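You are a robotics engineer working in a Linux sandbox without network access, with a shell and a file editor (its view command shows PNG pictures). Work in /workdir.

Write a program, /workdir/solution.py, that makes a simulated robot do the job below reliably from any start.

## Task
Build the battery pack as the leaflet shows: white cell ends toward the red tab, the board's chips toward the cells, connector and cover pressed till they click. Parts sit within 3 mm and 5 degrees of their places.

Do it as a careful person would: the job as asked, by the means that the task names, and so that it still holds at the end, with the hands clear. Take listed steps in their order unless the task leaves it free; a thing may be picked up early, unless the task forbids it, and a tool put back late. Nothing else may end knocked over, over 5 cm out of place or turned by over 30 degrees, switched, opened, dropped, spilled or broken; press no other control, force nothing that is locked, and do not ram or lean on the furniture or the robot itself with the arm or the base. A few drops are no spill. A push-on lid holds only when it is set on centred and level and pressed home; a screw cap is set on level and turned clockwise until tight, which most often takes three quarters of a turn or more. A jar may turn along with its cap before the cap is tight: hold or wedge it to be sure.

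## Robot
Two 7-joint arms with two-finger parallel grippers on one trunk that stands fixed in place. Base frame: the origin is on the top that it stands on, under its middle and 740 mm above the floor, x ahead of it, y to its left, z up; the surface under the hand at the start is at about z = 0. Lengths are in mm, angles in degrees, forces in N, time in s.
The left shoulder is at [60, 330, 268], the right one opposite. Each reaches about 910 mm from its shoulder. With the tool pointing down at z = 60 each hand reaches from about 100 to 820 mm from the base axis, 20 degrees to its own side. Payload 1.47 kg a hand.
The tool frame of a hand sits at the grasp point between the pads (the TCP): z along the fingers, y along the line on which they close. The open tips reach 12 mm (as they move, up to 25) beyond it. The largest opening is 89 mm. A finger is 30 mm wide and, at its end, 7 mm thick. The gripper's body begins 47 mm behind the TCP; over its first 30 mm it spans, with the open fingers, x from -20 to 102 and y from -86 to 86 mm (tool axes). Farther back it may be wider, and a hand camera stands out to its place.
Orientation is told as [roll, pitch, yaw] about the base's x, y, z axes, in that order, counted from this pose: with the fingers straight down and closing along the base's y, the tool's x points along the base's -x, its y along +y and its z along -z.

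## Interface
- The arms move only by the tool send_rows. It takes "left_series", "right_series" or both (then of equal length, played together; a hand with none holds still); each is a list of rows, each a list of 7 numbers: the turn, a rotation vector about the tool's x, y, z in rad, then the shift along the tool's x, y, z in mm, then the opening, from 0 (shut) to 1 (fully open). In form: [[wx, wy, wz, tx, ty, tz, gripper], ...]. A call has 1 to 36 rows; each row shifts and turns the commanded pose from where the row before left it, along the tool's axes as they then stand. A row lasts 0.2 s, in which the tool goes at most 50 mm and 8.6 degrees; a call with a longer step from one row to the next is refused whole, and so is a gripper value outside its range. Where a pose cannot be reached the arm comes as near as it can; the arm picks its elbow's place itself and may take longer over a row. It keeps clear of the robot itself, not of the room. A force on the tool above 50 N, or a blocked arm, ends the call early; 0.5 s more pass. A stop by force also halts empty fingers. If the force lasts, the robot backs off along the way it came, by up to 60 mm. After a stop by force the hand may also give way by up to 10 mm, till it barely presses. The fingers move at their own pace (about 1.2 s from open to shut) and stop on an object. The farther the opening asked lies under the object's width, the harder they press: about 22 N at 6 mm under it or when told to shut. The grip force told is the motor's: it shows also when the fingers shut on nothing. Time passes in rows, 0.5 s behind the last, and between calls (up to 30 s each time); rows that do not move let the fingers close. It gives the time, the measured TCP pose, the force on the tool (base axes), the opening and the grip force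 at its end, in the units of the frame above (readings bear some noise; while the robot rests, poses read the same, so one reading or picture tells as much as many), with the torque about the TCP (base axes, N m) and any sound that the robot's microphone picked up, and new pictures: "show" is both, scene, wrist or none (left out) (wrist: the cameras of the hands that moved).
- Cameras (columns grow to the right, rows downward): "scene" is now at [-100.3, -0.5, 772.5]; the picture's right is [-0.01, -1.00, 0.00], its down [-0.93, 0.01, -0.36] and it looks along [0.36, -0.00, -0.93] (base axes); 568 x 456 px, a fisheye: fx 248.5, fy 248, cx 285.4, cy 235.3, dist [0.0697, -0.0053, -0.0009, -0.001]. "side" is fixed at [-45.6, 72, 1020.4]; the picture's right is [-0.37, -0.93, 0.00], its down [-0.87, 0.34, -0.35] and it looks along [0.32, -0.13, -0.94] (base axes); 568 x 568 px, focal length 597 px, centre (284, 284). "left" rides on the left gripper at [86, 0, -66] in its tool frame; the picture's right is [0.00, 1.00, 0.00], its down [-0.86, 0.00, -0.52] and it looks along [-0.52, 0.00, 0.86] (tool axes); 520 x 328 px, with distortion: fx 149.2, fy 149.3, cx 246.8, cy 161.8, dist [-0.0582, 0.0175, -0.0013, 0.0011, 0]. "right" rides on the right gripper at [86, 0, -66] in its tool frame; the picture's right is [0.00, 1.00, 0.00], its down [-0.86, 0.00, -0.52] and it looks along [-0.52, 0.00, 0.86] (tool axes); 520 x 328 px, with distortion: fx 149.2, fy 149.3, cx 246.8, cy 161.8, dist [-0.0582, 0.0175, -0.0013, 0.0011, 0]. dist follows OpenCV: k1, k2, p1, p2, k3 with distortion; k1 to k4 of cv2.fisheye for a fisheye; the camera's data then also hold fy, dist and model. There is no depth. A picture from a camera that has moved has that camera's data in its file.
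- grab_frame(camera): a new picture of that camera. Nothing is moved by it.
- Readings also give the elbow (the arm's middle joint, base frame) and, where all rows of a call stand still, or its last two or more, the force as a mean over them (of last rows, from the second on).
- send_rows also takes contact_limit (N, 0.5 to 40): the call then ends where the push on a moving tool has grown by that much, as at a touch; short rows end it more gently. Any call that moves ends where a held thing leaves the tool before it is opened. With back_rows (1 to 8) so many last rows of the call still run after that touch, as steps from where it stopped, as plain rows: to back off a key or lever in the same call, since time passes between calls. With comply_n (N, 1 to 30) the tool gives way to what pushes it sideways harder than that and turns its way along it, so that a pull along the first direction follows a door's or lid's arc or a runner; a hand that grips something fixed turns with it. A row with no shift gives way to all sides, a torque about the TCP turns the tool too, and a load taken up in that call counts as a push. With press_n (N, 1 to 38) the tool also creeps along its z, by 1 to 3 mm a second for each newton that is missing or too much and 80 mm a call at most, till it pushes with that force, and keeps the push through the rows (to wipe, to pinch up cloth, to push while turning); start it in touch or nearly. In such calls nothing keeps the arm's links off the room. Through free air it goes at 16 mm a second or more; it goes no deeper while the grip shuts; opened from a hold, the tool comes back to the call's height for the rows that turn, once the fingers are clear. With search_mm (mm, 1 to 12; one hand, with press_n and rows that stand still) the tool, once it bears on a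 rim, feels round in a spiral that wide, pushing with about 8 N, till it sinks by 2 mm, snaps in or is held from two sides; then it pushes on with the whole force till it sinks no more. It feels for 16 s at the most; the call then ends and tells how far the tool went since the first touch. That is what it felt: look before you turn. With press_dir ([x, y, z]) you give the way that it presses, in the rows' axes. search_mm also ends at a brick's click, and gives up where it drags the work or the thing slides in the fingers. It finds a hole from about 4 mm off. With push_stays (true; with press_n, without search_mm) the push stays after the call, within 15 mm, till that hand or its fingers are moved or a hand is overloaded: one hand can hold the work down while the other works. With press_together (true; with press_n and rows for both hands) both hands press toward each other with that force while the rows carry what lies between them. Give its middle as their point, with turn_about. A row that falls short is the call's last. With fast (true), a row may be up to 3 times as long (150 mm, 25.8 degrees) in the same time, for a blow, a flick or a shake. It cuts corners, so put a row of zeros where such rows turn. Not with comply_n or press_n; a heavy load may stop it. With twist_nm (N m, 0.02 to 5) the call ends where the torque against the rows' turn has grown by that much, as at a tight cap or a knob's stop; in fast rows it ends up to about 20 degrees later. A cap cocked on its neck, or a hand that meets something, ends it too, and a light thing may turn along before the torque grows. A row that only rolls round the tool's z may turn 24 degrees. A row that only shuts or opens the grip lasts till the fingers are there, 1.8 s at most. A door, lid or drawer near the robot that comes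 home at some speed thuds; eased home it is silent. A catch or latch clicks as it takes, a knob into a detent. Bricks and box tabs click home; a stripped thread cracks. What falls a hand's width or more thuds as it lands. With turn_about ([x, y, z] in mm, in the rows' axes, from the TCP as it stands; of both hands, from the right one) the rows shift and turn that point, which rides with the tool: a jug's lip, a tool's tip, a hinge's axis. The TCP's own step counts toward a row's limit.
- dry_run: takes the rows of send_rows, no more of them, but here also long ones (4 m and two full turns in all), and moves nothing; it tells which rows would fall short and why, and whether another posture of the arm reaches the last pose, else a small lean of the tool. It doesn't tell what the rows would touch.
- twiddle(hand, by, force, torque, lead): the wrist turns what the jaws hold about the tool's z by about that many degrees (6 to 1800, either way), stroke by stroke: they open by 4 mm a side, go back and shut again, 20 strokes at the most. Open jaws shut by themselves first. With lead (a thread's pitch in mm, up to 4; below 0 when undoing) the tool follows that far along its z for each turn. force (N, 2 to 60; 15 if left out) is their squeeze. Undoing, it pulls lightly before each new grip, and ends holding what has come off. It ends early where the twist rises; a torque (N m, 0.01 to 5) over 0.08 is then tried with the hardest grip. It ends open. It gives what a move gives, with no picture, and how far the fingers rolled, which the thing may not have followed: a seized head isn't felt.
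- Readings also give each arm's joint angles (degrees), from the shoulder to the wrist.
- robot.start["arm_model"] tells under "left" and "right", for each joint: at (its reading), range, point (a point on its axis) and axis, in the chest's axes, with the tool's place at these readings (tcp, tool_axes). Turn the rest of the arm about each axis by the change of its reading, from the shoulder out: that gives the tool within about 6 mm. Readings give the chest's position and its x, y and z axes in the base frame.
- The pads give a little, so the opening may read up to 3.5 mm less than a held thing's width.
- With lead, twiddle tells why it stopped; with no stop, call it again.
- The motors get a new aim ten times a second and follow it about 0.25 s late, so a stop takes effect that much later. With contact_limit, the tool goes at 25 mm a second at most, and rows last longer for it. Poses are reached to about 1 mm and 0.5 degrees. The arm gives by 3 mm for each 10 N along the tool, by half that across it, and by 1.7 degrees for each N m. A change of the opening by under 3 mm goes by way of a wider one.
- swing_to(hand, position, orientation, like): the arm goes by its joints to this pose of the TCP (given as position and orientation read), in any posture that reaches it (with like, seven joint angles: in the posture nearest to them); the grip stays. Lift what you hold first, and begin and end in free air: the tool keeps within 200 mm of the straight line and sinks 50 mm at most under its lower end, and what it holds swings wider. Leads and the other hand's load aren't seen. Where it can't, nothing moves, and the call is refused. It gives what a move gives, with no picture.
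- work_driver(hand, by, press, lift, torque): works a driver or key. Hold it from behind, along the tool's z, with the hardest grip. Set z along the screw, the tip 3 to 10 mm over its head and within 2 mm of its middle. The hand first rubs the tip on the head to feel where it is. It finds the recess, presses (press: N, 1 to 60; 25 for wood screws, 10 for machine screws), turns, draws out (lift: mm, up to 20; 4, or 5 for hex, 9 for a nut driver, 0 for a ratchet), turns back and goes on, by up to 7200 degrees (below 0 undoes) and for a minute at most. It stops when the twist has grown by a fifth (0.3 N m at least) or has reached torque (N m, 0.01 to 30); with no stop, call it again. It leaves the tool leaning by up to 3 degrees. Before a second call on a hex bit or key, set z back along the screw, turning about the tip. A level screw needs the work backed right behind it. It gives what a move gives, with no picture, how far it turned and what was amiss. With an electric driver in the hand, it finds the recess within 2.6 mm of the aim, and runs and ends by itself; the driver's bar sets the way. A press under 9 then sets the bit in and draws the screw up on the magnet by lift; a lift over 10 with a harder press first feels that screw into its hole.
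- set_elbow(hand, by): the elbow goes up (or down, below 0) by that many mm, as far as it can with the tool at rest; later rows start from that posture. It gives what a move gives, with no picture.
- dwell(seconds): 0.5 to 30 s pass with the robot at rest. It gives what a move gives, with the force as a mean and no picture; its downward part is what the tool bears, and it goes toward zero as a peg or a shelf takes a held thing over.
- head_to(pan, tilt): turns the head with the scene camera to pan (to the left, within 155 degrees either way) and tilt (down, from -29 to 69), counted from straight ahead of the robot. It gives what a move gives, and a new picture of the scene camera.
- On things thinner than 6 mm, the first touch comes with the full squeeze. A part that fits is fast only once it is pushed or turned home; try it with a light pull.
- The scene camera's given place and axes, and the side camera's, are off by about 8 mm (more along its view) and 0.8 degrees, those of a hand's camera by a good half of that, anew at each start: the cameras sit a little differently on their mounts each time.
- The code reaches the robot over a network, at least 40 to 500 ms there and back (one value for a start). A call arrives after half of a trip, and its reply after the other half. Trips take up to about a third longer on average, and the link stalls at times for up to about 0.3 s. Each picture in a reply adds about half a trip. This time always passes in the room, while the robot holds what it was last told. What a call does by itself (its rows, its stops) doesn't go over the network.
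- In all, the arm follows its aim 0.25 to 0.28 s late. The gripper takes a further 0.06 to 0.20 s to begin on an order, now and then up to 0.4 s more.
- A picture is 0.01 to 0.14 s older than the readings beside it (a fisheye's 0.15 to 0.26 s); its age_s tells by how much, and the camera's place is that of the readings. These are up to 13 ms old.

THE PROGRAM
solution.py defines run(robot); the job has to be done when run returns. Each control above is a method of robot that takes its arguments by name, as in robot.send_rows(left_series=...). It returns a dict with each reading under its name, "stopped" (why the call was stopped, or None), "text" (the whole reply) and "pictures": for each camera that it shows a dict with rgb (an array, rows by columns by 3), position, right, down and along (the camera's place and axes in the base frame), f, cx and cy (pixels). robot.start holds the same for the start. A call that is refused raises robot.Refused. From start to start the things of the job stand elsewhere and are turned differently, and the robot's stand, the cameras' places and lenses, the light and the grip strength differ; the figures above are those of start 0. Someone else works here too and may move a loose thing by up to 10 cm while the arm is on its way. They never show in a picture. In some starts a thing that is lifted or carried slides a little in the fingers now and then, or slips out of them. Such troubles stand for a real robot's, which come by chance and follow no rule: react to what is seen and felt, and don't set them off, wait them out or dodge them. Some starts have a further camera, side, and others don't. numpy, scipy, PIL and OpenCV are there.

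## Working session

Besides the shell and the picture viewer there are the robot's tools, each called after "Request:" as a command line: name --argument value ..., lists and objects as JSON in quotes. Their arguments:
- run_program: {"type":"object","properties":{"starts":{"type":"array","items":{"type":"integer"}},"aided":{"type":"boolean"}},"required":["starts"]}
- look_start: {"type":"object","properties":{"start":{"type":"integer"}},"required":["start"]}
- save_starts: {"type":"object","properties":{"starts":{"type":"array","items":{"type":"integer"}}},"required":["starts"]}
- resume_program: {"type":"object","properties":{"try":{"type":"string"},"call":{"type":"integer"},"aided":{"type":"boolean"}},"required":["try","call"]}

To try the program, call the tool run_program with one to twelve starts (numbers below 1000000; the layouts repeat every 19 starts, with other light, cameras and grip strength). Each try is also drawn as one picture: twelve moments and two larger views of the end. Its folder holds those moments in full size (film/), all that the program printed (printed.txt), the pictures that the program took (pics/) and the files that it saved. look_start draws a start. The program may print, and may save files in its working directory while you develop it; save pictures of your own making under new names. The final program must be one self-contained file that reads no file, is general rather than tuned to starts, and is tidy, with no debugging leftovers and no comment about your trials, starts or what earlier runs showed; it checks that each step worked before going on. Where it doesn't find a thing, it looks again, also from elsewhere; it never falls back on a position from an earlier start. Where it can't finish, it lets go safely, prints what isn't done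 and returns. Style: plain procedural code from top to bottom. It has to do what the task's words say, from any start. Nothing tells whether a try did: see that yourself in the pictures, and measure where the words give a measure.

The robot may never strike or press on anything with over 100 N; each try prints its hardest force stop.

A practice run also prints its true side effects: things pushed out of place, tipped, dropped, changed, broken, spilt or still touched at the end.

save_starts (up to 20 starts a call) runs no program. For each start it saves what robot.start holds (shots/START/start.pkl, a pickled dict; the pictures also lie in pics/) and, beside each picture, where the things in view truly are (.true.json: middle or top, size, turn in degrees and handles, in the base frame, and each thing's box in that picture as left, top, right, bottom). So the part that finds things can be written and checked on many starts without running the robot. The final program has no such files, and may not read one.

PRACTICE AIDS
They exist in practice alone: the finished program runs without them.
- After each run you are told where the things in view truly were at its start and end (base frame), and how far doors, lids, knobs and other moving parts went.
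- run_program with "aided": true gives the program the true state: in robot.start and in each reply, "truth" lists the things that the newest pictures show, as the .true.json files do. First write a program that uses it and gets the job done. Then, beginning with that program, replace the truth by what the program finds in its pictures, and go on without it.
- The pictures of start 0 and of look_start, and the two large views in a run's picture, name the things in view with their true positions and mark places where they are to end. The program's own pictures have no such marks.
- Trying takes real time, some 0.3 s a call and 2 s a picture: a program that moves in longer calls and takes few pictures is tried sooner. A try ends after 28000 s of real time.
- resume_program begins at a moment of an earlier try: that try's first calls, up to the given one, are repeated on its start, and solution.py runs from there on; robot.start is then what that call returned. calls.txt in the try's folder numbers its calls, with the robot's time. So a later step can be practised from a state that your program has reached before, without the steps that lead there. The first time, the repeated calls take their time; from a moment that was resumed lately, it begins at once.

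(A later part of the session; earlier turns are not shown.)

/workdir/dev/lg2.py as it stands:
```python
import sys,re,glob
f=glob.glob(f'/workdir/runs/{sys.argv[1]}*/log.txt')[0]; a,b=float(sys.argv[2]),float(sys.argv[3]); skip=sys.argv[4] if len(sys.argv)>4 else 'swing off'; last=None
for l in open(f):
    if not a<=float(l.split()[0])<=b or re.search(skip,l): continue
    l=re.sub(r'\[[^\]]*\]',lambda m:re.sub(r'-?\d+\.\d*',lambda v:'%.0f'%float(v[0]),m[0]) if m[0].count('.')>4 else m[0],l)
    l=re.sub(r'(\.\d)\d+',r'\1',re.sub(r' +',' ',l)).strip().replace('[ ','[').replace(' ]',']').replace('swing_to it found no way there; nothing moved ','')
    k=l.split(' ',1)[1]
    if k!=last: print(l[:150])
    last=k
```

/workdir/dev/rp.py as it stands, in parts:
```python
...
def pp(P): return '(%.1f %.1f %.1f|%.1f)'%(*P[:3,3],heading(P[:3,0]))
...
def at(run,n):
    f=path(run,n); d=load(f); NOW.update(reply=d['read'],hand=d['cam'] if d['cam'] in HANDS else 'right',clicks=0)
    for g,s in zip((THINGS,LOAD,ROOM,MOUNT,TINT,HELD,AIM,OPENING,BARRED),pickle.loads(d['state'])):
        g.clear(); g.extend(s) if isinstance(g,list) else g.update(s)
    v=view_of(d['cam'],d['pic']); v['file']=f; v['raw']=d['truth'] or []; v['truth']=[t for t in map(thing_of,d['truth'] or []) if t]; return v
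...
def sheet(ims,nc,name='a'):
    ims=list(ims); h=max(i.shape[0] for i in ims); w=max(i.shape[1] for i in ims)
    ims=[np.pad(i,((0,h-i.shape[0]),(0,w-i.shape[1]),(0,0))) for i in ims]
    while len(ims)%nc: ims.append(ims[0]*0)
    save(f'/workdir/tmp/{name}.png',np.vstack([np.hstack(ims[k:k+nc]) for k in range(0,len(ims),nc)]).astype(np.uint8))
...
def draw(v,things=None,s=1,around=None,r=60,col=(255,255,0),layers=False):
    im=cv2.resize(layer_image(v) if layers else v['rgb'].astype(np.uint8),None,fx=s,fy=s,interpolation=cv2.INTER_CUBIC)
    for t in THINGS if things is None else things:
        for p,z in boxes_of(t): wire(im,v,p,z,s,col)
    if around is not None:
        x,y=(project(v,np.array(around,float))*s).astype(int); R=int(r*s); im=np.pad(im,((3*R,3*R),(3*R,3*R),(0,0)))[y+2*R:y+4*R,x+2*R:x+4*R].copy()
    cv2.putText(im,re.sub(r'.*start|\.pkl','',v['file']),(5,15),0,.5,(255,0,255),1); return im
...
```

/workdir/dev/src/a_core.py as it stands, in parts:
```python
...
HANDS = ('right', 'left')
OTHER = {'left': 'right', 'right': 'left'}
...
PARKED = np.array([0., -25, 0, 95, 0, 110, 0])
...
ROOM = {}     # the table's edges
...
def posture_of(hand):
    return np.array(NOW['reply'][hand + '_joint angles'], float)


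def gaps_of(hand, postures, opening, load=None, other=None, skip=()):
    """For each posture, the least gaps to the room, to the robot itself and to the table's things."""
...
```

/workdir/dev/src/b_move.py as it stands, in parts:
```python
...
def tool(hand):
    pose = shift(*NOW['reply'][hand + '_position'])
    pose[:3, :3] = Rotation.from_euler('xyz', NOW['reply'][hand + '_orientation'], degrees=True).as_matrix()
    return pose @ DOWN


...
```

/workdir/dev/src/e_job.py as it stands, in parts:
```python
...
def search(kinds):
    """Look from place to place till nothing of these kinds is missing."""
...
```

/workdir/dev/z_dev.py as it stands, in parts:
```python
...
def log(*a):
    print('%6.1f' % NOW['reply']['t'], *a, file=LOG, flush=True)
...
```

```bash
cd /workdir/dev; head -5 ../runs/039_start229/log.txt | cut -c1-220; grep -A1 "70.2 SETBACK" ../runs/039_start228/log.txt | cut -c1-220; grep -B3 "70.2 SETBACK" ../runs/039_start228/log.txt | cut -c1-220; export OMP_NUM_THREADS=1; cat > t20.py <<'E'
from rp import *
v=at('039_start229',3)
for h in HANDS:
    print(h,posture_of(h),pp(tool(h)),gaps_of(h,posture_of(h),88,None,posture_of(OTHER[h])),gaps_of(h,np.r_[PARKED[:6],np.clip(posture_of(h)[6],-120,120)],88,None,posture_of(OTHER[h])))
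print(ROOM)
E
python3 t20.py; ls ../runs/039_start229/pics; ls /workdir/shots | wc -l; ls /workdir/shots | tr '\n' ' '
```

```text
   1.2 measure_table {'back': -96, 'front': 676, 'right': -284, 'left': 500}
   1.2 SETBACK the right arm finds no way #3
   1.2   no travel right [-54.  -41.6  36.  133.2  23.1  83.1 151.6] [  0. -25.   0.  95.   0. 110. 120.] [-157.1  161.1  197.4 -169.   256.1  213. ]
   1.2 SETBACK the right arm finds no way #3
   1.2   no travel right [-54.  -41.6  36.  133.2  23.1  83.1 151.6] [  0. -25.   0.  95.   0. 110. 120.] [-157.1  161.1  197.4 -169.   256.1  213. ]
  70.2 SETBACK the left arm finds no way #16
  70.2   no travel left [ 66.5  11.5  -3.9 125.9  21.1  40.8 -68.9] [ 80.3   5.6  -4.  131.5  29.9  34.1 -76.5] [241.6 121.9  85.8 358.3  33.3 113.6]
  23.0 search {} sh(137,-157)
  49.9     fit #13 shell (140.5 -155.3 6.0|5.8) d (4.1 1.7 0.0|-0.5) [92 95 95 96 96 95 95 98] 490
  70.2 REFUSED swing_to it found no way there; nothing moved [ 80.3   5.6  -4.  131.5  29.9  34.1 -76.5] [ 66.5  11.5  -3.9 125.9  21.1  40.8 -68.9]
  70.2 SETBACK the left arm finds no way #16
right [-54.  -41.6  36.  133.2  23.1  83.1 151.6] (377.1 -355.4 298.1|180.0) [[-157.   161.1  197.4]] [[-169.   256.1  213. ]]
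left [  25.7    1.5    8.2  113.7   -0.2   64.7 -146.1] (458.3 63.9 236.7|180.0) [[ 82.4 236.4 212.9]] [[244.3 256.1 213. ]]
{'back': np.int64(-96), 'front': np.int64(676), 'right': np.int64(-284), 'left': np.int64(500)}
000_left.json
000_left.png
000_right.json
000_right.png
000_scene.json
000_scene.png
000_side.json
000_side.png
001_scene.json
001_scene.png
19
0 1 10 11 12 13 14 15 16 17 18 2 3 4 5 6 7 8 9 
```

View /workdir/runs/039_start229/film.png

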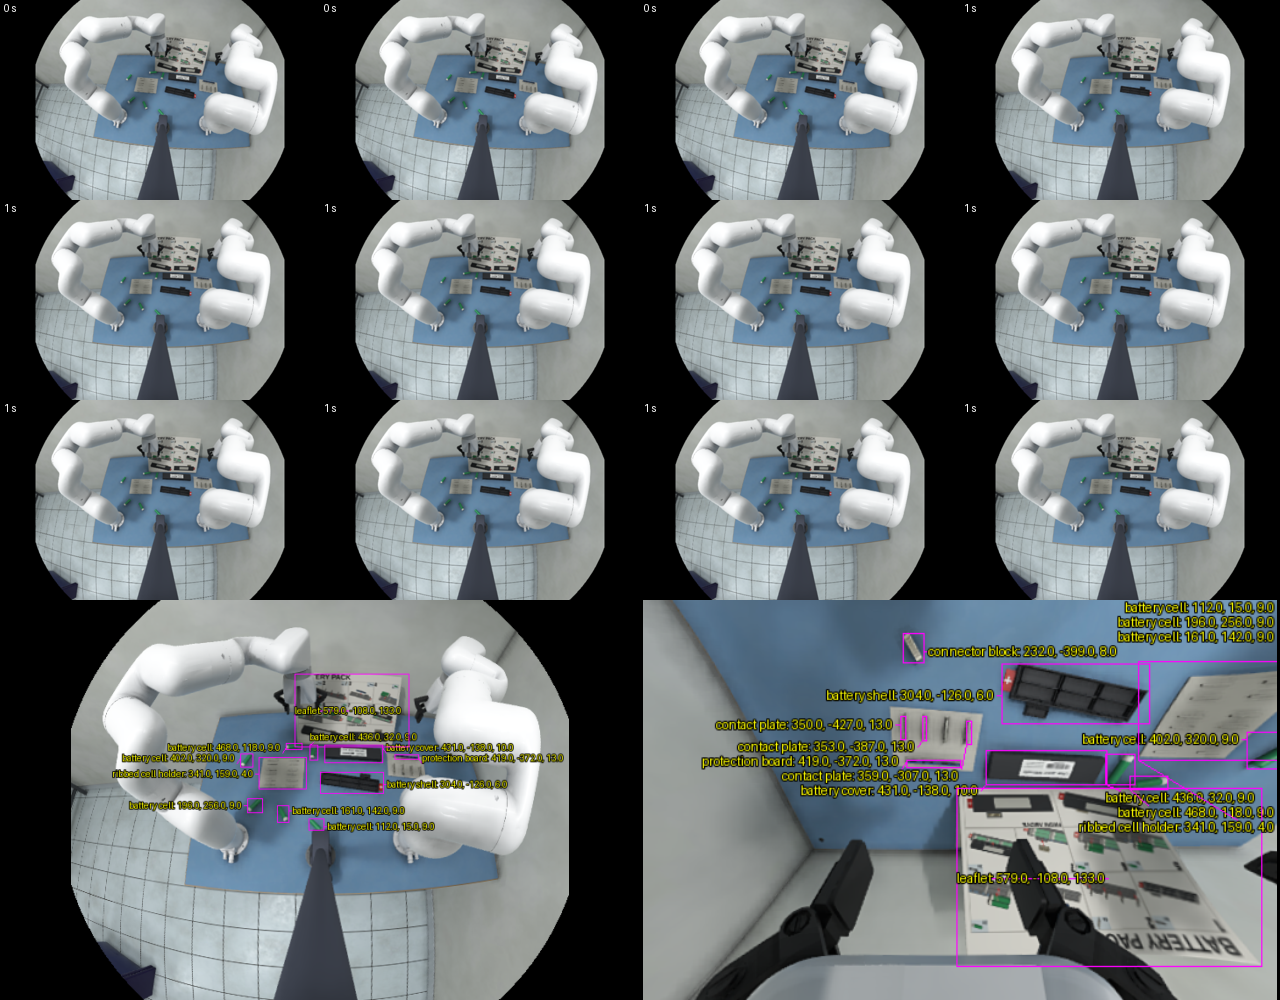

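```bash
cd /workdir/dev; python3 - <<'E'
import glob,re,collections
R=collections.defaultdict(list)
for f in sorted(glob.glob('/workdir/runs/0[23]*/log.txt')):
    s=int(re.search(r'start(\d+)',f)[1]); m=[eval(x) for x in re.findall(r'measure_table (\{.*\})',open(f).read())]
    if len(m)==2: R[s%19].append('%d/%d,%d/%d'%(m[0]['right'],m[1]['right'],m[0]['front'],m[1]['front']))
for k in sorted(R): print(k,' '.join(sorted(set(R[k]))[:6]))
E
export OMP_NUM_THREADS=1; cat > t20.py <<'E'
from rp import *
ims=[]
for s,ns in ((232,(44,46,49,50)),(233,(43,44,46,60))):
  for n in ns:
    v=at(f'039_start{s}',n); c=[o for o in v['raw'] if o['name']=='protection board']
    ims.append(draw(v,[],s=3,around=c[0]['centre'] if c else (360,-60,10),r=55))
sheet(ims,4)
E
python3 t20.py; python3 lg2.py 039_start232 300 400 "swing off|fit #" | cut -c1-140
```

```text
0 -520/-704,728/728 -692/-688,680/684 -716/-728,740/740 -724/-728,744/744
1 -712/-724,684/688
2 -704/-708,704/708
3 -536/-536,692/696 -560/-560,728/732
4 -612/-612,740/740 -616/-616,708/712
5 -600/-600,588/588 -608/-612,636/636 -640/-640,636/636
6 -612/-612,720/728
7 -648/-648,580/580
8 -620/-620,648/652
9 -556/-556,732/736 -580/-580,720/724
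12 -572/-576,656/656
13 -532/-532,688/688
14 -620/-620,740/748
15 -616/-616,724/724
16 -592/-592,700/704 -632/-636,724/724
17 -564/-564,636/636 -568/-568,688/688 -576/-572,660/660
301.1 TRUE #44 board [368.0, -1.0, 11.0] yaw -95.0 tilt 2 [0.0, 23.0]
301.1 retrieve board (366.0 2.0 56.7|-95.7)
306.6 strays #45 (372.3 0.0 1.0|-96.0)
306.6 shove board(372.3 0.0 1.0|-96.0)
310.5 reach_down stray board (372.3 0.0 13.8|-96.0)
314.4 lower z 31.3 of 31.8 False
319.5 lift_off board (372.3 0.0 1.0|-96.0) False
322.1 TRUE #46 board [364.0, -36.0, 12.0] yaw -95.0 tilt 0 [3.0, 21.0]
322.1 strays #46 (368.6 -34.2 1.0|-96.0)
322.1 shove board(368.6 -34.2 1.0|-96.0)
322.1 lift_off board (368.6 -34.2 1.0|-96.0) False
327.2 strays #47 (364.0 -28.0 1.0|-92.0)
327.2 shove board(368.0 -28.1 1.0|-92.0)
327.2 lift_off board (368.0 -28.1 1.0|-92.0) False
332.1 strays #48 (368.6 -32.1 1.0|-96.0)
332.1 shove board(372.5 -32.5 1.0|-96.0)
335.8 reach_down stray board (372.5 -32.5 9.8|-96.0)
339.8 lower z 28.4 of 28.9 False
344.9 move err 3.4 d 37 [52 32 4 106 -22 68 -27] [52 28 5 105 -22 72 -28]
344.9 lift_off board (372.5 -32.5 1.0|-96.0) False
347.4 TRUE #49 board [360.0, -69.0, 12.0] yaw -95.0 tilt 3 [0.0, 23.0]
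347.4 strays #49 (359.9 -71.3 1.0|-96.0)
355.2 reach_down stray board (359.9 -71.3 9.0|-96.0)
359.1 lower z 28.9 of 28.8 False
362.2 SETBACK the board is not where it was last seen #49
364.4 lift_off board (359.9 -71.3 1.0|-96.0) False
367.5 strays #50 (360.2 -82.7 1.0|-96.0)
371.4 reach_down stray board (360.2 -82.7 9.0|-96.0)
375.3 lower z 28.7 of 28.8 False
378.0 SETBACK the board is not where it was last seen #50
380.3 lift_off board (360.2 -82.7 1.0|-96.0) False
383.4 strays #51 (361.9 -76.4 1.0|-96.0)
387.5 reach_down stray board (361.9 -76.4 9.0|-96.0)
391.4 lower z 28.8 of 28.8 False
394.0 SETBACK the board is not where it was last seen #51
396.3 lift_off board (361.9 -76.4 1.0|-96.0) False
```

View /workdir/tmp/a.png

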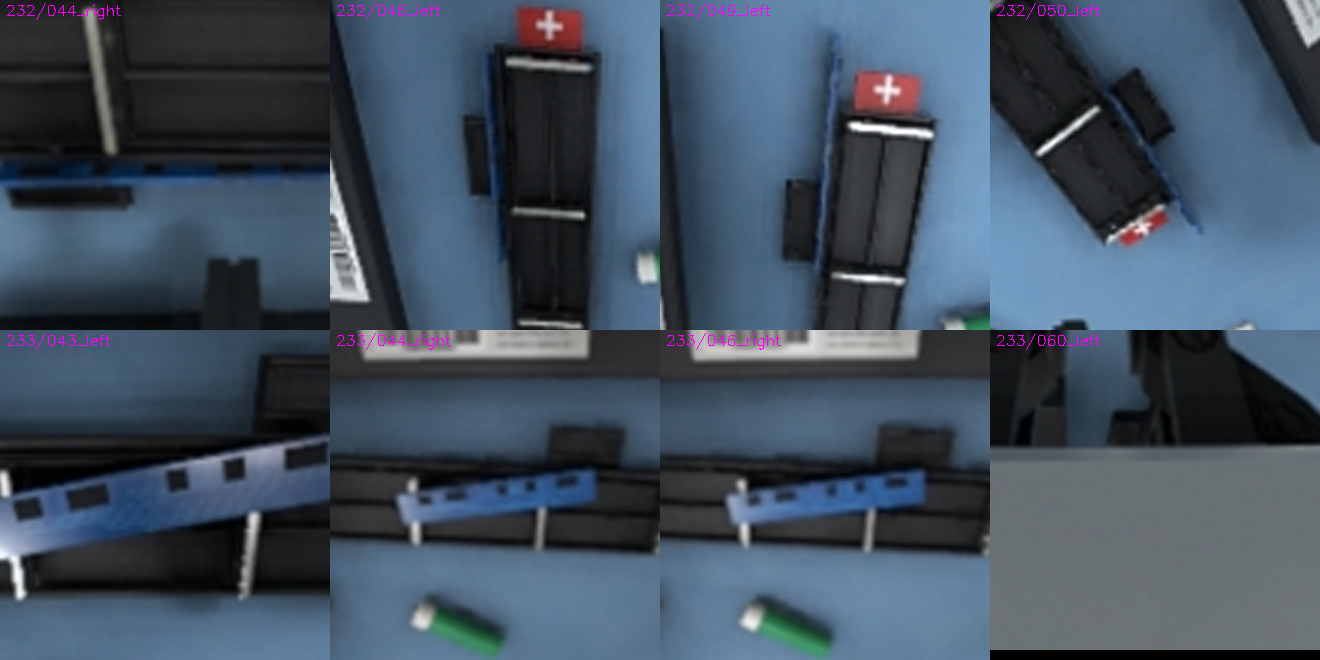

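```bash
cd /workdir/dev; ls; wc -l src/*.py; cat mk.sh
```

```text
ba0.py
cam.py
chk.py
cs.py
e1.py
ed.py
ev1.py
ev2.py
ev3.py
ex1.py
ex10.py
ex11.py
ex12.py
ex13.py
ex14.py
ex15.py
ex16.py
ex2.py
ex20.py
ex21.py
ex22.py
ex23.py
ex24.py
ex25.py
ex26.py
ex27.py
ex3.py
ex4.py
ex5.py
ex6.py
ex7.py
ex8.py
ex9.py
fe.py
fe2.py
fe3.py
fe4.py
h1.py
lay.py
layouts.py
lg.py
lg2.py
lg3.py
lg4.py
lib0.py
lib1.py
lint.py
looks.py
m2.py
mk.sh
mkres.py
mock.py
mont.py
off.py
pa.py
pb.py
pc.py
pr.py
rf.py
rf2.py
rf3.py
rf4.py
rooms.py
rp.py
src
t1.py
t10.py
t11.py
t12.py
t13.py
t14.py
t15.py
t16.py
t17.py
t18.py
t19.py
t2.py
t20.py
t3.py
t4.py
t5.py
t6.py
t7.py
t8.py
t9.py
tk.py
tr.py
v1.py
v2.py
v3.py
v4.py
v5.py
w1.py
z_aided.py
z_dev.py
z_res.py
z_slip.py
z_stop.py
z_truth.py
  354 src/a_core.py
  179 src/b_move.py
  363 src/c_see.py
  195 src/d_plan.py
  711 src/e_job.py
 1802 total
#!/bin/bash
cd /workdir/dev; cat "$@" > ../solution.py; python3 -m pyflakes ../solution.py 2>/dev/null | grep -v redefinition | head
```

```bash
cd /workdir/dev; cat src/a_core.py src/b_move.py
```

```text
"""Build the battery pack: four contact plates, the board, six cells, the connector, the cover.

Lengths are in mm and angles in degrees. A pose is a 4 x 4 matrix in the base frame.
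"""
import contextlib
import itertools
import math

import cv2
import numpy as np
from scipy.ndimage import gaussian_filter1d, map_coordinates
from scipy.optimize import least_squares
from scipy.sparse.csgraph import dijkstra
from scipy.spatial import ConvexHull
from scipy.spatial.transform import Rotation

# ---------------------------------------------------------------- what is known beforehand

HANDS = ('right', 'left')
OTHER = {'left': 'right', 'right': 'left'}
SIDE = {'left': 1, 'right': -1}

# A thing's frame lies in its middle, with x along its length and z up; the leaflet's lies in its foot.
# A flat part lies on its broad side; of a stray one it is not known how it lies.
SIZE = {'leaflet': (193, 420, 0), 'shell': (234.4, 51.4, 12), 'cover': (240, 56, 19), 'holder': (170, 115, 4),
        'rack': (180, 140, 4), 'plate': (40, 3, 18), 'board': (110, 2, 18), 'cell': (65, 18, 18),
        'connector': (36, 10, 16), 'flat plate': (40, 18, 3), 'flat board': (110, 18, 2),
        'flat connector': (36, 16, 10), 'stray plate': (40, 18, 18), 'stray board': (110, 18, 18),
        'stray connector': (36, 16, 16), 'stray cell': (65, 18, 18), 'stray cover': (240, 56, 19)}
FIXTURES = ('leaflet', 'shell', 'cover', 'holder', 'rack')
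LOOSE = ('shell', 'cover', 'holder', 'rack', 'cell', 'connector')

# How things look from above: patches (colours, weight, x, y, length, breadth), and the colours and weight of a rim.
LOOKS = {
    'leaflet': ([('pale dark green red', 1, 60, 0, 120, 420), ('pale', 0.5, 6, 0, 12, 420),
                 ('table dark green', 0.7, -8, 0, 16, 420), ('table', 0.4, 30, 235, 60, 40),
                 ('table', 0.4, 30, -235, 60, 40)], ('table', 0)),
    'shell': ([('dark green navy', 1, 0, 0, 234, 51), ('red', 0.25, 126, 0, 14, 28),
               ('dark pale', 0.15, 60, 36, 41, 21)], ('table', 0.5)),
    'cover': ([('dark', 0.4, 90, 0, 60, 56), ('dark', 0.4, -90, 0, 60, 56), ('pale', 0.4, 0, 0, 100, 32),
               ('pale dark', 0.1, 0, 0, 240, 56)], ('table', 0.4)),
    'stray cover': ([('dark', 0.4, 85, 0, 55, 44), ('dark', 0.4, -85, 0, 55, 44), ('pale', 0.5, 0, 0, 100, 32),
                     ('dark', 0.1, 0, 23, 200, 6), ('dark', 0.1, 0, -23, 200, 6)], ('table', 0)),
    'holder': ([('pale', 1, 0, 0, 170, 115), ('navy dark table', 0.25, 0, 40, 110, 8)], ('table', 0.7)),
    'rack': ([('pale green', 1, 0, 0, 180, 140)], ('table', 0.7)),
    'cell': ([('green', 1, -6, 0, 53, 15), ('pale', 0.25, 26.5, 0, 12, 15)], ('table pale dark', 0.3)),
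    'connector': ([('pale dark', 1, 0, 0, 36, 10)], ('table', 1)),
    'flat connector': ([('pale dark', 1, 0, 0, 36, 16)], ('table', 1)),
    'stray connector': ([('pale', 1, 0, 0, 32, 10)], ('table dark green navy', 1)),
    'plate': ([('pale', 1, 0, 0, 40, 3)], ('table', 1)),
    'flat plate': ([('pale', 1, 0, 0, 40, 18)], ('table', 1)),
    'stray plate': ([('pale', 0.7, 0, 0, 36, 3), ('pale', 0.3, 0, 0, 40, 18)], ('table dark green navy', 1)),
    'board': ([('violet', 1, 0, 0, 110, 2)], ('other', 1)),
    'flat board': ([('violet', 1, 0, 0, 110, 18)], ('other', 1)),
    'stray board': ([('violet', 0.7, 0, 0, 106, 3), ('violet', 0.3, 0, 0, 110, 18)], ('other', 1))}

# The things against which a part that fell on them still shows.
SHOWS_ON = {'cell': ('shell', 'cover', 'holder', 'rack'), 'stray board': ('shell', 'cover', 'holder', 'rack', 'cell'),
            'stray plate': ('shell', 'cover', 'cell'), 'stray connector': ('shell', 'cover', 'cell'),
            'stray cover': ('shell', 'holder', 'rack')}

# What looks pale on these: the cover's label, a cell's cap and the shell's tab, each with its middle and size.
PALE = {'cover': ((0, 0, 9), (110, 40, 1)), 'cell': ((26, 0, 0), (13, 18, 18)), 'shell': ((128, 0, -5), (22, 36, 2))}

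# Of these only the top is looked for, this far over the middle; a standing plate's sides mirror the table.
SHOWN = {'plate': 9, 'stray cover': 9.5}

# The mix of red, green and blue that rises outward across a part's outline, and the colours beyond it.
EDGES = {'cell': ((1, -2, 1), 'table navy pale dark'), 'board': ((0, 1, -1), 'other')}

# How a part is held: the jaws' angle to its y axis, the TCP's height over its middle, the opening before and after.
GRIP = {'plate': (0, 23, 16, 8), 'board': (0, 23, 16, 8), 'cell': (90, 18, 78, 72), 'connector': (0, 25, 26, 14),
        'cover': (0, 18.5, 72, 70), 'shell': (0, 18.5, 76, 64)}

# How a part that fell is pinched with the fingers' corners: the jaws' angle to its y axis, and the place along it.
PINCH = {'plate': (90, 0), 'board': (0, 48), 'connector': (90, 0)}

# Where a part is tried, in the tool's frame, when it rides on a rim; and how far the hand may lean with it.
NUDGES = ((0, 0), (-1.3, 0), (0, 1), (0, -1), (1.3, 0), (-1.3, 1), (-1.3, -1), (1.3, 1), (1.3, -1), (-2.6, 0), (2.6, 0),
          (0, 2), (0, -2), (-4, 0), (4, 0))
LEANS = {'plate': (0, 10, -10, 20, -20), 'board': (0, 10, -10), 'cell': (0, 15, -15, 30, -30)}

# The leaflet's steps: the part, its middle in the shell's frame (x toward the red tab) and the ways it may point.
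SEATS = ([('plate', (x, -2, 6), (90, -90)) for x in (-111, -37, 37, 111)] + [('board', (0, 21.8, 6), (0,))]
         + [('cell', (x, y, 6), (0,)) for x in (-74, 0, 74) for y in (8.5, -12.5)]
         + [('connector', (60, 39.3, 5), (0, 180)), ('cover', (0, 0, 9.5), (0, 180))])

# The holder's slots, likewise.
SLOTS = [('plate', (x, -25, 11), 90) for x in (-60, -20, 20, 60)] + [('board', (0, 40, 11), 0)]

# The right arm; the left one is its mirror image. Spheres are (link, x, y, z, radius).
SHOULDER = np.array([60., -330., 268.])
UPPER_ARM, FOREARM, WRIST_OFFSET, TOOL_LENGTH = (52.5, 0, 293), (-77.5, 0, 342.5), 76, 247
JOINT_RANGE = np.array([[-165, -105, -165, 30, -165, 0, -162], [165, 108, 165, 174, 165, 168, 162]])
ARM_SPHERES = np.array(
    [(0, 0, y, 0, 55) for y in (-40, 40)] + [(0, 0, 0, z, 62) for z in (90, 180, 260)]
    + [(1, 0, y, 0, 58) for y in (-65, 0, 65)] + [(1, -70, y, 50, 52) for y in (-65, 0, 65)]
    + [(1, -77, 0, z, 48) for z in (130, 200, 270)] + [(2, 0, y, 0, 48) for y in (-42, 0, 42)]
    + [(3, 0, 0, z, 45) for z in (-255, -200, -150)], float)
MIRROR = np.diag([1., -1., 1., 1.])
DOWN = np.diag([-1., 1., -1., 1.])
PARKED = np.array([0., -25, 0, 95, 0, 110, 0])
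HOVER = 78
RANDOM = np.random.default_rng(1)

# ---------------------------------------------------------------- what is found out on the way

NOW = {}      # the robot, its last reply, the working hand, the clicks heard
AIM = {}      # for each hand, the pose last asked for
OPENING = {}  # for each hand, the opening last asked for
HELD = {}     # for each hand that holds something, the thing and its pose in the tool frame
LOST = {}     # for each kind, the thing that last got away, where it was last known
BARRED = []   # hands with postures that did not work
MOUNT = {}    # for each camera, its pose on what carries it
TINT = {}     # for each camera, the colour in which it sees the table
ROOM = {}     # the table's edges
THINGS = []   # what lies on the table, each with its kind and pose
LOAD = {}     # for the holder and the shell, the parts in it: (kind, middle, yaw)


# ---------------------------------------------------------------- poses

def shift(x=0., y=0., z=0.):
    pose = np.eye(4)
    pose[:3, 3] = x, y, z
    return pose


def turn(axis, degrees):
    """The turn about the x, y or z axis; an array of angles gives an array of poses."""
    angle = np.radians(degrees)
    i, j = {'x': (1, 2), 'y': (2, 0), 'z': (0, 1)}[axis]
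    pose = np.zeros(np.shape(angle) + (4, 4)) + np.eye(4)
    pose[..., i, i] = pose[..., j, j] = np.cos(angle)
    pose[..., j, i] = np.sin(angle)
    pose[..., i, j] = -np.sin(angle)
    return pose


def twist(vector, offset=(0, 0, 0)):
    """The pose made of a rotation vector in degrees and an offset."""
    pose = shift(*offset)
    pose[:3, :3] = Rotation.from_rotvec(vector, degrees=True).as_matrix()
    return pose


def level(x, y, z, yaw):
    return shift(x, y, z) @ turn('z', yaw)


def inverse(pose):
    return np.linalg.inv(pose)


def apply(pose, points):
    return np.asarray(points, float) @ pose[:3, :3].T + pose[:3, 3]


def heading(vector):
    return math.degrees(math.atan2(vector[1], vector[0]))


def wrap(degrees):
    return (degrees + 180) % 360 - 180


def turn_between(first, second):
    """The rotation vector in degrees, about the first pose's axes, that leads to the second."""
    return Rotation.from_matrix(first[:3, :3].T @ second[:3, :3]).as_rotvec(degrees=True)


def apart(first, second):
    return float(np.linalg.norm(first[:3, 3] - second[:3, 3]))


def at_height(pose, z):
    return shift(z=z - pose[2, 3]) @ pose


# ---------------------------------------------------------------- the arms' geometry

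def links(hand, postures):
    """The poses of upper arm, forearm, wrist and tool for an array of postures."""
    q = np.atleast_2d(postures).T
    upper = shift(*SHOULDER) @ turn('z', q[0]) @ turn('y', q[1]) @ turn('z', q[2])
    fore = upper @ shift(*UPPER_ARM) @ turn('y', q[3])
    wrist = fore @ shift(*FOREARM) @ turn('z', q[4]) @ turn('y', q[5])
    tcp = wrist @ shift(-WRIST_OFFSET, 0, TOOL_LENGTH) @ turn('z', q[6] + 180)
    frames = np.stack([upper, fore, wrist, tcp], 1)
    return MIRROR @ frames @ MIRROR if hand == 'left' else frames


def postures_for(hand, pose, rolls=None):
    """The postures that reach a pose: four for each angle of the last joint, NaN where there is none."""
    pose = shift(*-SHOULDER) @ (MIRROR @ pose @ MIRROR if hand == 'left' else pose)
    flange = pose[:3, 3] - TOOL_LENGTH * pose[:3, 2]
    if rolls is None:
        rolls = wrap(np.arange(0, 360, 6) - heading(pose[:3, :3].T @ (flange * [1, 1, 0])))
    wrist = (pose @ turn('z', -rolls - 180))[:, :3, :3]
    centre = flange + WRIST_OFFSET * wrist[:, :, 0]
    upper, fore = np.linalg.norm(UPPER_ARM), np.linalg.norm(FOREARM)
    bent = math.atan2(UPPER_ARM[0], UPPER_ARM[2]) - math.atan2(FOREARM[0], FOREARM[2])
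    found = []
    with np.errstate(invalid='ignore', divide='ignore'):
        elbow = np.degrees(np.arccos((np.sum(centre ** 2, 1) - upper ** 2 - fore ** 2) / (2 * upper * fore)) + bent)
        unbend = turn('y', -elbow)[:, :3, :3]
        local = unbend @ UPPER_ARM + FOREARM
        hinge = wrist[:, :, 1]
        radial = centre - hinge * np.sum(centre * hinge, 1)[:, None]
        length = np.linalg.norm(radial, axis=1)[:, None]
        cosine = local[:, 2:] / length
        for bend, lean in itertools.product((1, -1), (1, -1)):
            along = (cosine * radial + bend * np.sqrt(1 - cosine ** 2) * np.cross(hinge, radial)) / length
            across = (centre - local[:, 2:] * along) / local[:, :1]
            forearm = np.stack([across, np.cross(along, across), along], 2)
            a, b = forearm @ unbend, forearm.transpose(0, 2, 1) @ wrist
            q = np.degrees([np.arctan2(lean * a[:, 1, 2], lean * a[:, 0, 2]), lean * np.arccos(a[:, 2, 2]),
                            np.arctan2(lean * a[:, 2, 1], -lean * a[:, 2, 0]), np.radians(elbow),
                            np.arctan2(-b[:, 0, 1], b[:, 1, 1]), np.arctan2(-b[:, 2, 0], b[:, 2, 2]),
                            np.radians(rolls)])
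            found.append(q.T)
    return np.vstack(found)


def in_range(postures):
    return np.all((postures >= JOINT_RANGE[0]) & (postures <= JOINT_RANGE[1]), -1)


def tip_reach(opening):
    """How far the fingertips lie beyond the TCP."""
    return float(np.interp(opening, (0, 13, 27, 44, 67, 89), (24.4, 25.1, 25.2, 23.6, 19.7, 12.3)))


def hand_spheres(opening):
    """The fingers, the gripper's body and the camera as spheres (x, y, z, radius) in the tool frame."""
    tip, half = tip_reach(opening), opening / 2
    spheres = [(x, side * (half + y), tip - z, 1.5) for side in (1, -1) for x in (-13.5, -7, 0, 7, 13.5)
               for y, z in ((1.5, 1.5), (5.5, 1.5), (1.5, 6), (6, 10), (11, 22))]
    spheres += [(x, side * (half + 12), tip - 42, 10) for side in (1, -1) for x in (-7, 7)]
    spheres += [(0, side * (half / 1.5 + 36), -62, 20) for side in (1, -1)]
    spheres += [(0, y, -105, 38) for y in (-22, 22)] + [(80, y, -72, 25) for y in (-20, 20)] + [(50, 0, -100, 28)]
    return np.array(spheres, float)


def box_spheres(size):
    """Small spheres along the edges of a box."""
    x, y, z = np.array(size) / 2
    return np.array([(a, b, c, 0.5) for a in np.linspace(-x, x, int(x / 10) + 2) for b in (-y, y) for c in (-z, z)])


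def box_gap(points, pose, size):
    beyond = np.abs((points - pose[:3, 3]) @ pose[:3, :3]) - np.array(size) / 2
    return np.linalg.norm(np.maximum(beyond, 0), axis=-1) + np.minimum(beyond.max(-1), 0)


def of_kind(kind):
    return [thing for thing in THINGS if thing['kind'] == kind]


def part_of(thing):
    """A thing's kind, however it lies."""
    return thing['kind'].split()[-1]


def boxes_of(thing):
    """The boxes (pose, size) that a thing fills, with what is in it."""
    kind, pose = thing['kind'], thing['pose']
    boxes = [(pose, SIZE[kind])]
    if kind == 'leaflet':
        leaning = pose @ turn('y', 27)
        boxes = [(leaning @ shift(1, 0, 149), (2, 420, 298)), (leaning @ shift(1, 0, 200), (2, 470, 240)),
                 (pose @ shift(100, 0, 0), (186, 416, 1))]
    if kind == 'shell':
        boxes += [(pose @ shift(60, 36.2, -2.2), (41.4, 21, 7.6)), (pose @ shift(125.5, 0, -5), (17, 30, 2))]
    if kind == 'holder':
        boxes += [(pose @ level(x, y, 5, yaw), np.add(SIZE[part], (6, 6, -12))) for part, (x, y, _), yaw in SLOTS]
    return boxes + [(pose @ level(*middle, yaw), SIZE[part]) for part, middle, yaw in LOAD.get(kind, ())]


def table_gap(points, radii, skip=()):
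    """The gap between spheres and the table with all that lies on it."""
    gap = points[..., 2].copy()
    low = points[..., 2] - radii < 70
    near, least = points[low], gap[low]
    for thing in THINGS:
        if thing['kind'] != 'leaflet' and not any(thing is other for other in skip):
            for pose, size in boxes_of(thing):
                least = np.minimum(least, box_gap(near, pose, size))
    gap[low] = least
    return gap - radii


def room_gap(points, radii):
    """The gap between spheres and the walls and the leaflet, which may stand anywhere along the wall till found."""
    found = of_kind('leaflet')
    foot, half = (found[0]['pose'], SIZE['leaflet'][1] / 2) if found else (shift(ROOM['front'] - 225), 1000)
    depth, across, z = np.moveaxis(apply(inverse(foot), points), -1, 0)
    beyond = np.stack([0.454 * z - 0.891 * depth, np.abs(across) - half, z - 270], -1)
    leaflet = np.linalg.norm(np.maximum(beyond, 0), axis=-1) + np.minimum(beyond.max(-1), 0)
    return np.minimum(leaflet, np.minimum(points[..., 1] - ROOM['right'], ROOM['front'] - points[..., 0])) - radii


def body_gap(points, radii):
    """The gap between spheres and the arms' columns, the trunk, the head's mast and the foot."""
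    x, y, z = np.moveaxis(points, -1, 0)
    gaps = [np.hypot(np.hypot(x - SHOULDER[0], np.abs(y) + SHOULDER[1]), np.maximum(z - SHOULDER[2], 0)) - 72,
            np.hypot(x, y) - 32, np.hypot(x + z / 8, y) - np.interp(z, (400, 650), (25, 50)),
            np.hypot(np.maximum(np.hypot(x, y) - 50, 0), np.maximum(z - 15, 0))]
    return np.min(gaps, 0) - radii


def arm_spheres(hand, postures, opening, load=None):
    """The centres and radii of the spheres that stand for an arm, its hand and what it holds."""
    carried = hand_spheres(opening)
    if load is not None:
        edges = box_spheres(SIZE[load[0]['kind']])
        carried = np.vstack([carried, np.c_[apply(load[1], edges[:, :3]), edges[:, 3]]])
    spheres = np.vstack([ARM_SPHERES, np.c_[np.full(len(carried), 3), carried]])
    frames = links(hand, postures)[:, spheres[:, 0].astype(int)]
    return np.einsum('nkij,kj->nki', frames[..., :3, :3], spheres[:, 1:4]) + frames[..., :3, 3], spheres[:, 4]


def posture_of(hand):
    return np.array(NOW['reply'][hand + '_joint angles'], float)


def gaps_of(hand, postures, opening, load=None, other=None, skip=()):
    """For each posture, the least gaps to the room, to the robot itself and to the table's things."""
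    points, radii = arm_spheres(hand, postures, opening, load)
    body = body_gap(points[:, 11:], radii[11:]).min(1)
    others, sizes = arm_spheres(OTHER[hand], PARKED if other is None else other, OPENING[OTHER[hand]])
    distance = np.linalg.norm(points[:, radii > 9, None] - others[0, sizes > 9], axis=-1)
    body = np.minimum(body, (distance - radii[radii > 9, None] - sizes[sizes > 9]).min((1, 2)))
    return np.stack([room_gap(points, radii).min(1), body, table_gap(points, radii, skip).min(1)], 1)


def barred(hand, postures):
    """How often postures like these did not work."""
    return sum(np.abs(postures - posture).max(-1) < 15 for side, posture in BARRED if side == hand)


def strain(hand, postures):
    """How awkward postures are: 0 for a plain one; more when swivelled, stretched, near a limit or barred."""
    spare = np.minimum(postures - JOINT_RANGE[0], JOINT_RANGE[1] - postures)
    tight = np.maximum((25, 25, 25, 15, 25, 25, 25) - spare, 0)
    swivel = np.abs(postures[:, 2]) + np.abs(postures[:, 4])
    straight = np.maximum(80 - postures[:, 3], 0) / 12
    return swivel / 25 + np.sum(tight ** 2, 1) / 120 + straight + 12 * barred(hand, postures)


def nearest_posture(hand, pose, like):
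    postures = postures_for(hand, pose, like[6] + np.arange(-24, 25, 2.))
    postures = postures[in_range(postures)]
    return postures[np.argmin(np.linalg.norm(postures - like, axis=1))] if len(postures) else None


# ---------------------------------------------------------------- moving

class Setback(Exception):
    """A step did not work; it may be tried again."""


class Failure(Exception):
    """The job cannot be finished."""


def call(control, **arguments):
    """Use one of the robot's controls, keep its reply and count the clicks that were heard."""
    NOW['reply'] = getattr(NOW['robot'], control)(**arguments)
    heard = str(NOW['reply'].get('heard'))
    NOW['clicks'] += heard.count('snap') + heard.count('click') - heard.count('pop')
    return NOW['reply']


def tool(hand):
    pose = shift(*NOW['reply'][hand + '_position'])
    pose[:3, :3] = Rotation.from_euler('xyz', NOW['reply'][hand + '_orientation'], degrees=True).as_matrix()
    return pose @ DOWN


def width(hand):
    return NOW['reply'][hand + '_width']


def send(hand, steps, **options):
    """Send rows of turns and shifts, with the opening last asked for."""
    gripper = min(1., (OPENING[hand] + 0.5) / 89) if OPENING[hand] else 0.
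    reply = call('send_rows', **{hand + '_series': [[*map(float, step), gripper] for step in steps]}, **options)
    if reply['stopped']:
        AIM[hand] = tool(hand)
    return reply


def move(hand, pose, step=20, **options):
    """Go straight to a pose. Tells whether the move ran to its end."""
    start, vector = AIM[hand], turn_between(AIM[hand], pose)
    count = min(max(1, math.ceil(apart(start, pose) / step), math.ceil(np.linalg.norm(vector) / 6)), 36)
    offset = (pose[:3, 3] - start[:3, 3]) / count
    steps = [(*np.radians(vector / count), *offset @ (start @ twist(vector * i / count))[:3, :3]) for i in range(count)]
    whole = not send(hand, steps, **options)['stopped'] and apart(tool(hand), pose) < 6
    AIM[hand] = pose if whole else tool(hand)
    return whole


def line_up(hand, pose):
    """Come down to a pose, making up for how far the arm lags sideways."""
    arrived = move(hand, shift(z=5) @ pose)
    if arrived:
        AIM[hand] = at_height(shift(*tool(hand)[:3, 3] - AIM[hand][:3, 3]) @ AIM[hand], AIM[hand][2, 3])
        arrived = move(hand, pose)
    check_held(hand)
    if not arrived:
        BARRED.append((hand, posture_of(hand)))
        raise Setback(f'the {hand} hand does not get down')


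def set_opening(hand, opening):
    if opening != OPENING[hand]:
        OPENING[hand] = opening
        send(hand, np.zeros((1, 6)))


def rise(hand, height):
    """Go straight up, gently at first."""
    if AIM[hand][2, 3] < height - 25:
        move(hand, shift(z=12) @ AIM[hand], step=5)
    if AIM[hand][2, 3] < height - 2:
        move(hand, at_height(AIM[hand], height))


def stops_between(hand, start, goal):
    """Postures that may serve on the way: raised ones, plain ones and a scatter of others."""
    stops = [start, goal]
    for posture, height in itertools.product((start, goal), (40, 130)):
        stops.append(nearest_posture(hand, shift(z=height) @ links(hand, posture)[0, 3], posture))
    for posture in np.linspace(start, goal, 3):
        place = links(hand, posture)[0, 3, :2, 3]
        bearing = heading((place[0] - SHOULDER[0], -SIDE[hand] * place[1] - SHOULDER[1]))
        stops += [np.array([bearing, lean, 0, 125, 0, 55 - lean, posture[6]]) for lean in (10, -15)]
    scatter = np.linspace(start, goal, 150) + RANDOM.normal((0, -10, 0, -15, 0, 0, 0), 22, (150, 7))
    return np.array([stop for stop in stops if stop is not None] + list(scatter[in_range(scatter)]))


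def route(hand, goal, margin):
    """The shortest chain of postures that leads to the goal through free air, with a margin to the robot itself."""
    def gaps(postures):
        return gaps_of(hand, postures, OPENING[hand], HELD.get(hand), posture_of(OTHER[hand]))

    def clear(postures):
        away = np.abs(postures[:, None] - ends).max(-1)[..., None]
        return np.all(gaps(postures) >= np.minimum((25, margin, 14), (end_gaps - 3 + away / 4).min(1)), 1)

    ends = np.array([posture_of(hand), goal])
    end_gaps = gaps(ends)
    if end_gaps[1].min() < -3:
        return []
    stops = stops_between(hand, *ends)
    stops = stops[clear(stops)]
    poses = links(hand, stops)[:, 3]
    spans = np.abs(stops[:, None] - stops).max(-1) + 30 + 100 * (1 + poses[:, 2, 2])
    checked = set()
    for _ in range(500):
        before = dijkstra(spans, indices=0, return_predecessors=True)[1]
        if before[1] < 0:
            break
        chain = [1]
        while chain[0]:
            chain.insert(0, before[chain[0]])
        for a, b in zip(chain, chain[1:]):
            leg = np.linspace(stops[a], stops[b], int(np.abs(stops[a] - stops[b]).max() / 4) + 3)
            if (a, b) not in checked and not np.all(clear(leg)):
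                spans[a, b] = spans[b, a] = 0
                break
            checked.add((a, b))
        else:
            return stops[chain]
    return []


def swing(hand, start, goal):
    """Turn the joints evenly to a posture; in parts, and a short one straight, where one swing will not do."""
    poses = links(hand, np.linspace(start, goal, 11))[:, 3]
    path, pose = poses[:, :3, 3], poses[-1]
    stray = np.linalg.norm(path - np.linspace(path[0], path[-1], 11), axis=1).max()
    if stray < 150 and path[:, 2].min() > min(path[0, 2], path[-1, 2]) - 35:
        angles = Rotation.from_matrix((pose @ DOWN)[:3, :3]).as_euler('xyz', degrees=True)
        with contextlib.suppress(NOW['robot'].Refused):
            reply = call('swing_to', hand=hand, position=pose[:3, 3].tolist(), orientation=angles.tolist(),
                         like=goal.tolist())
            AIM[hand] = tool(hand) if reply['stopped'] else pose
            return not reply['stopped']
    if np.abs(goal - start).max() < 16:
        return apart(AIM[hand], pose) < 45 and move(hand, pose)
    return swing(hand, start, (start + goal) / 2) and swing(hand, (start + goal) / 2, goal)


def grip_width(thing, pose):
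    """How wide a thing is between the jaws, if it has this pose in the tool frame."""
    return np.abs(pose[1, :3]) @ SIZE[thing['kind']]


def check_held(hand):
    """Make sure that what the hand should hold is still there."""
    if hand in HELD and width(hand) < max(grip_width(*HELD[hand]) - 6, 0.7):
        thing, pose = HELD.pop(hand)
        LOST[part_of(thing)] = {**thing, 'pose': tool(hand) @ pose}
        raise Setback(f'the {part_of(thing)} slipped from the hand')


def travel(hand, goal):
    """Take the arm to a posture by a way that is clear."""
    for margin in (36, 24, 10):
        chain = route(hand, goal, margin) if np.abs(posture_of(hand) - goal).max() > 1 else [goal]
        arrived = len(chain) and all(swing(hand, *leg) for leg in zip(chain, chain[1:]))
        check_held(hand)
        if arrived:
            return
        if len(chain):
            break
    BARRED.append((hand, goal))
    raise Setback(f'the {hand} arm finds no way')


def park(hand):
    if np.abs(posture_of(hand) - PARKED)[:6].max() > 5:
        rise(hand, HOVER)
        travel(hand, np.r_[PARKED[:6], np.clip(posture_of(hand)[6], -120, 120)])


def use(hand):
    """Make this the working hand, with the other one out of its way."""
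    park(OTHER[hand])
    NOW['hand'] = hand
```

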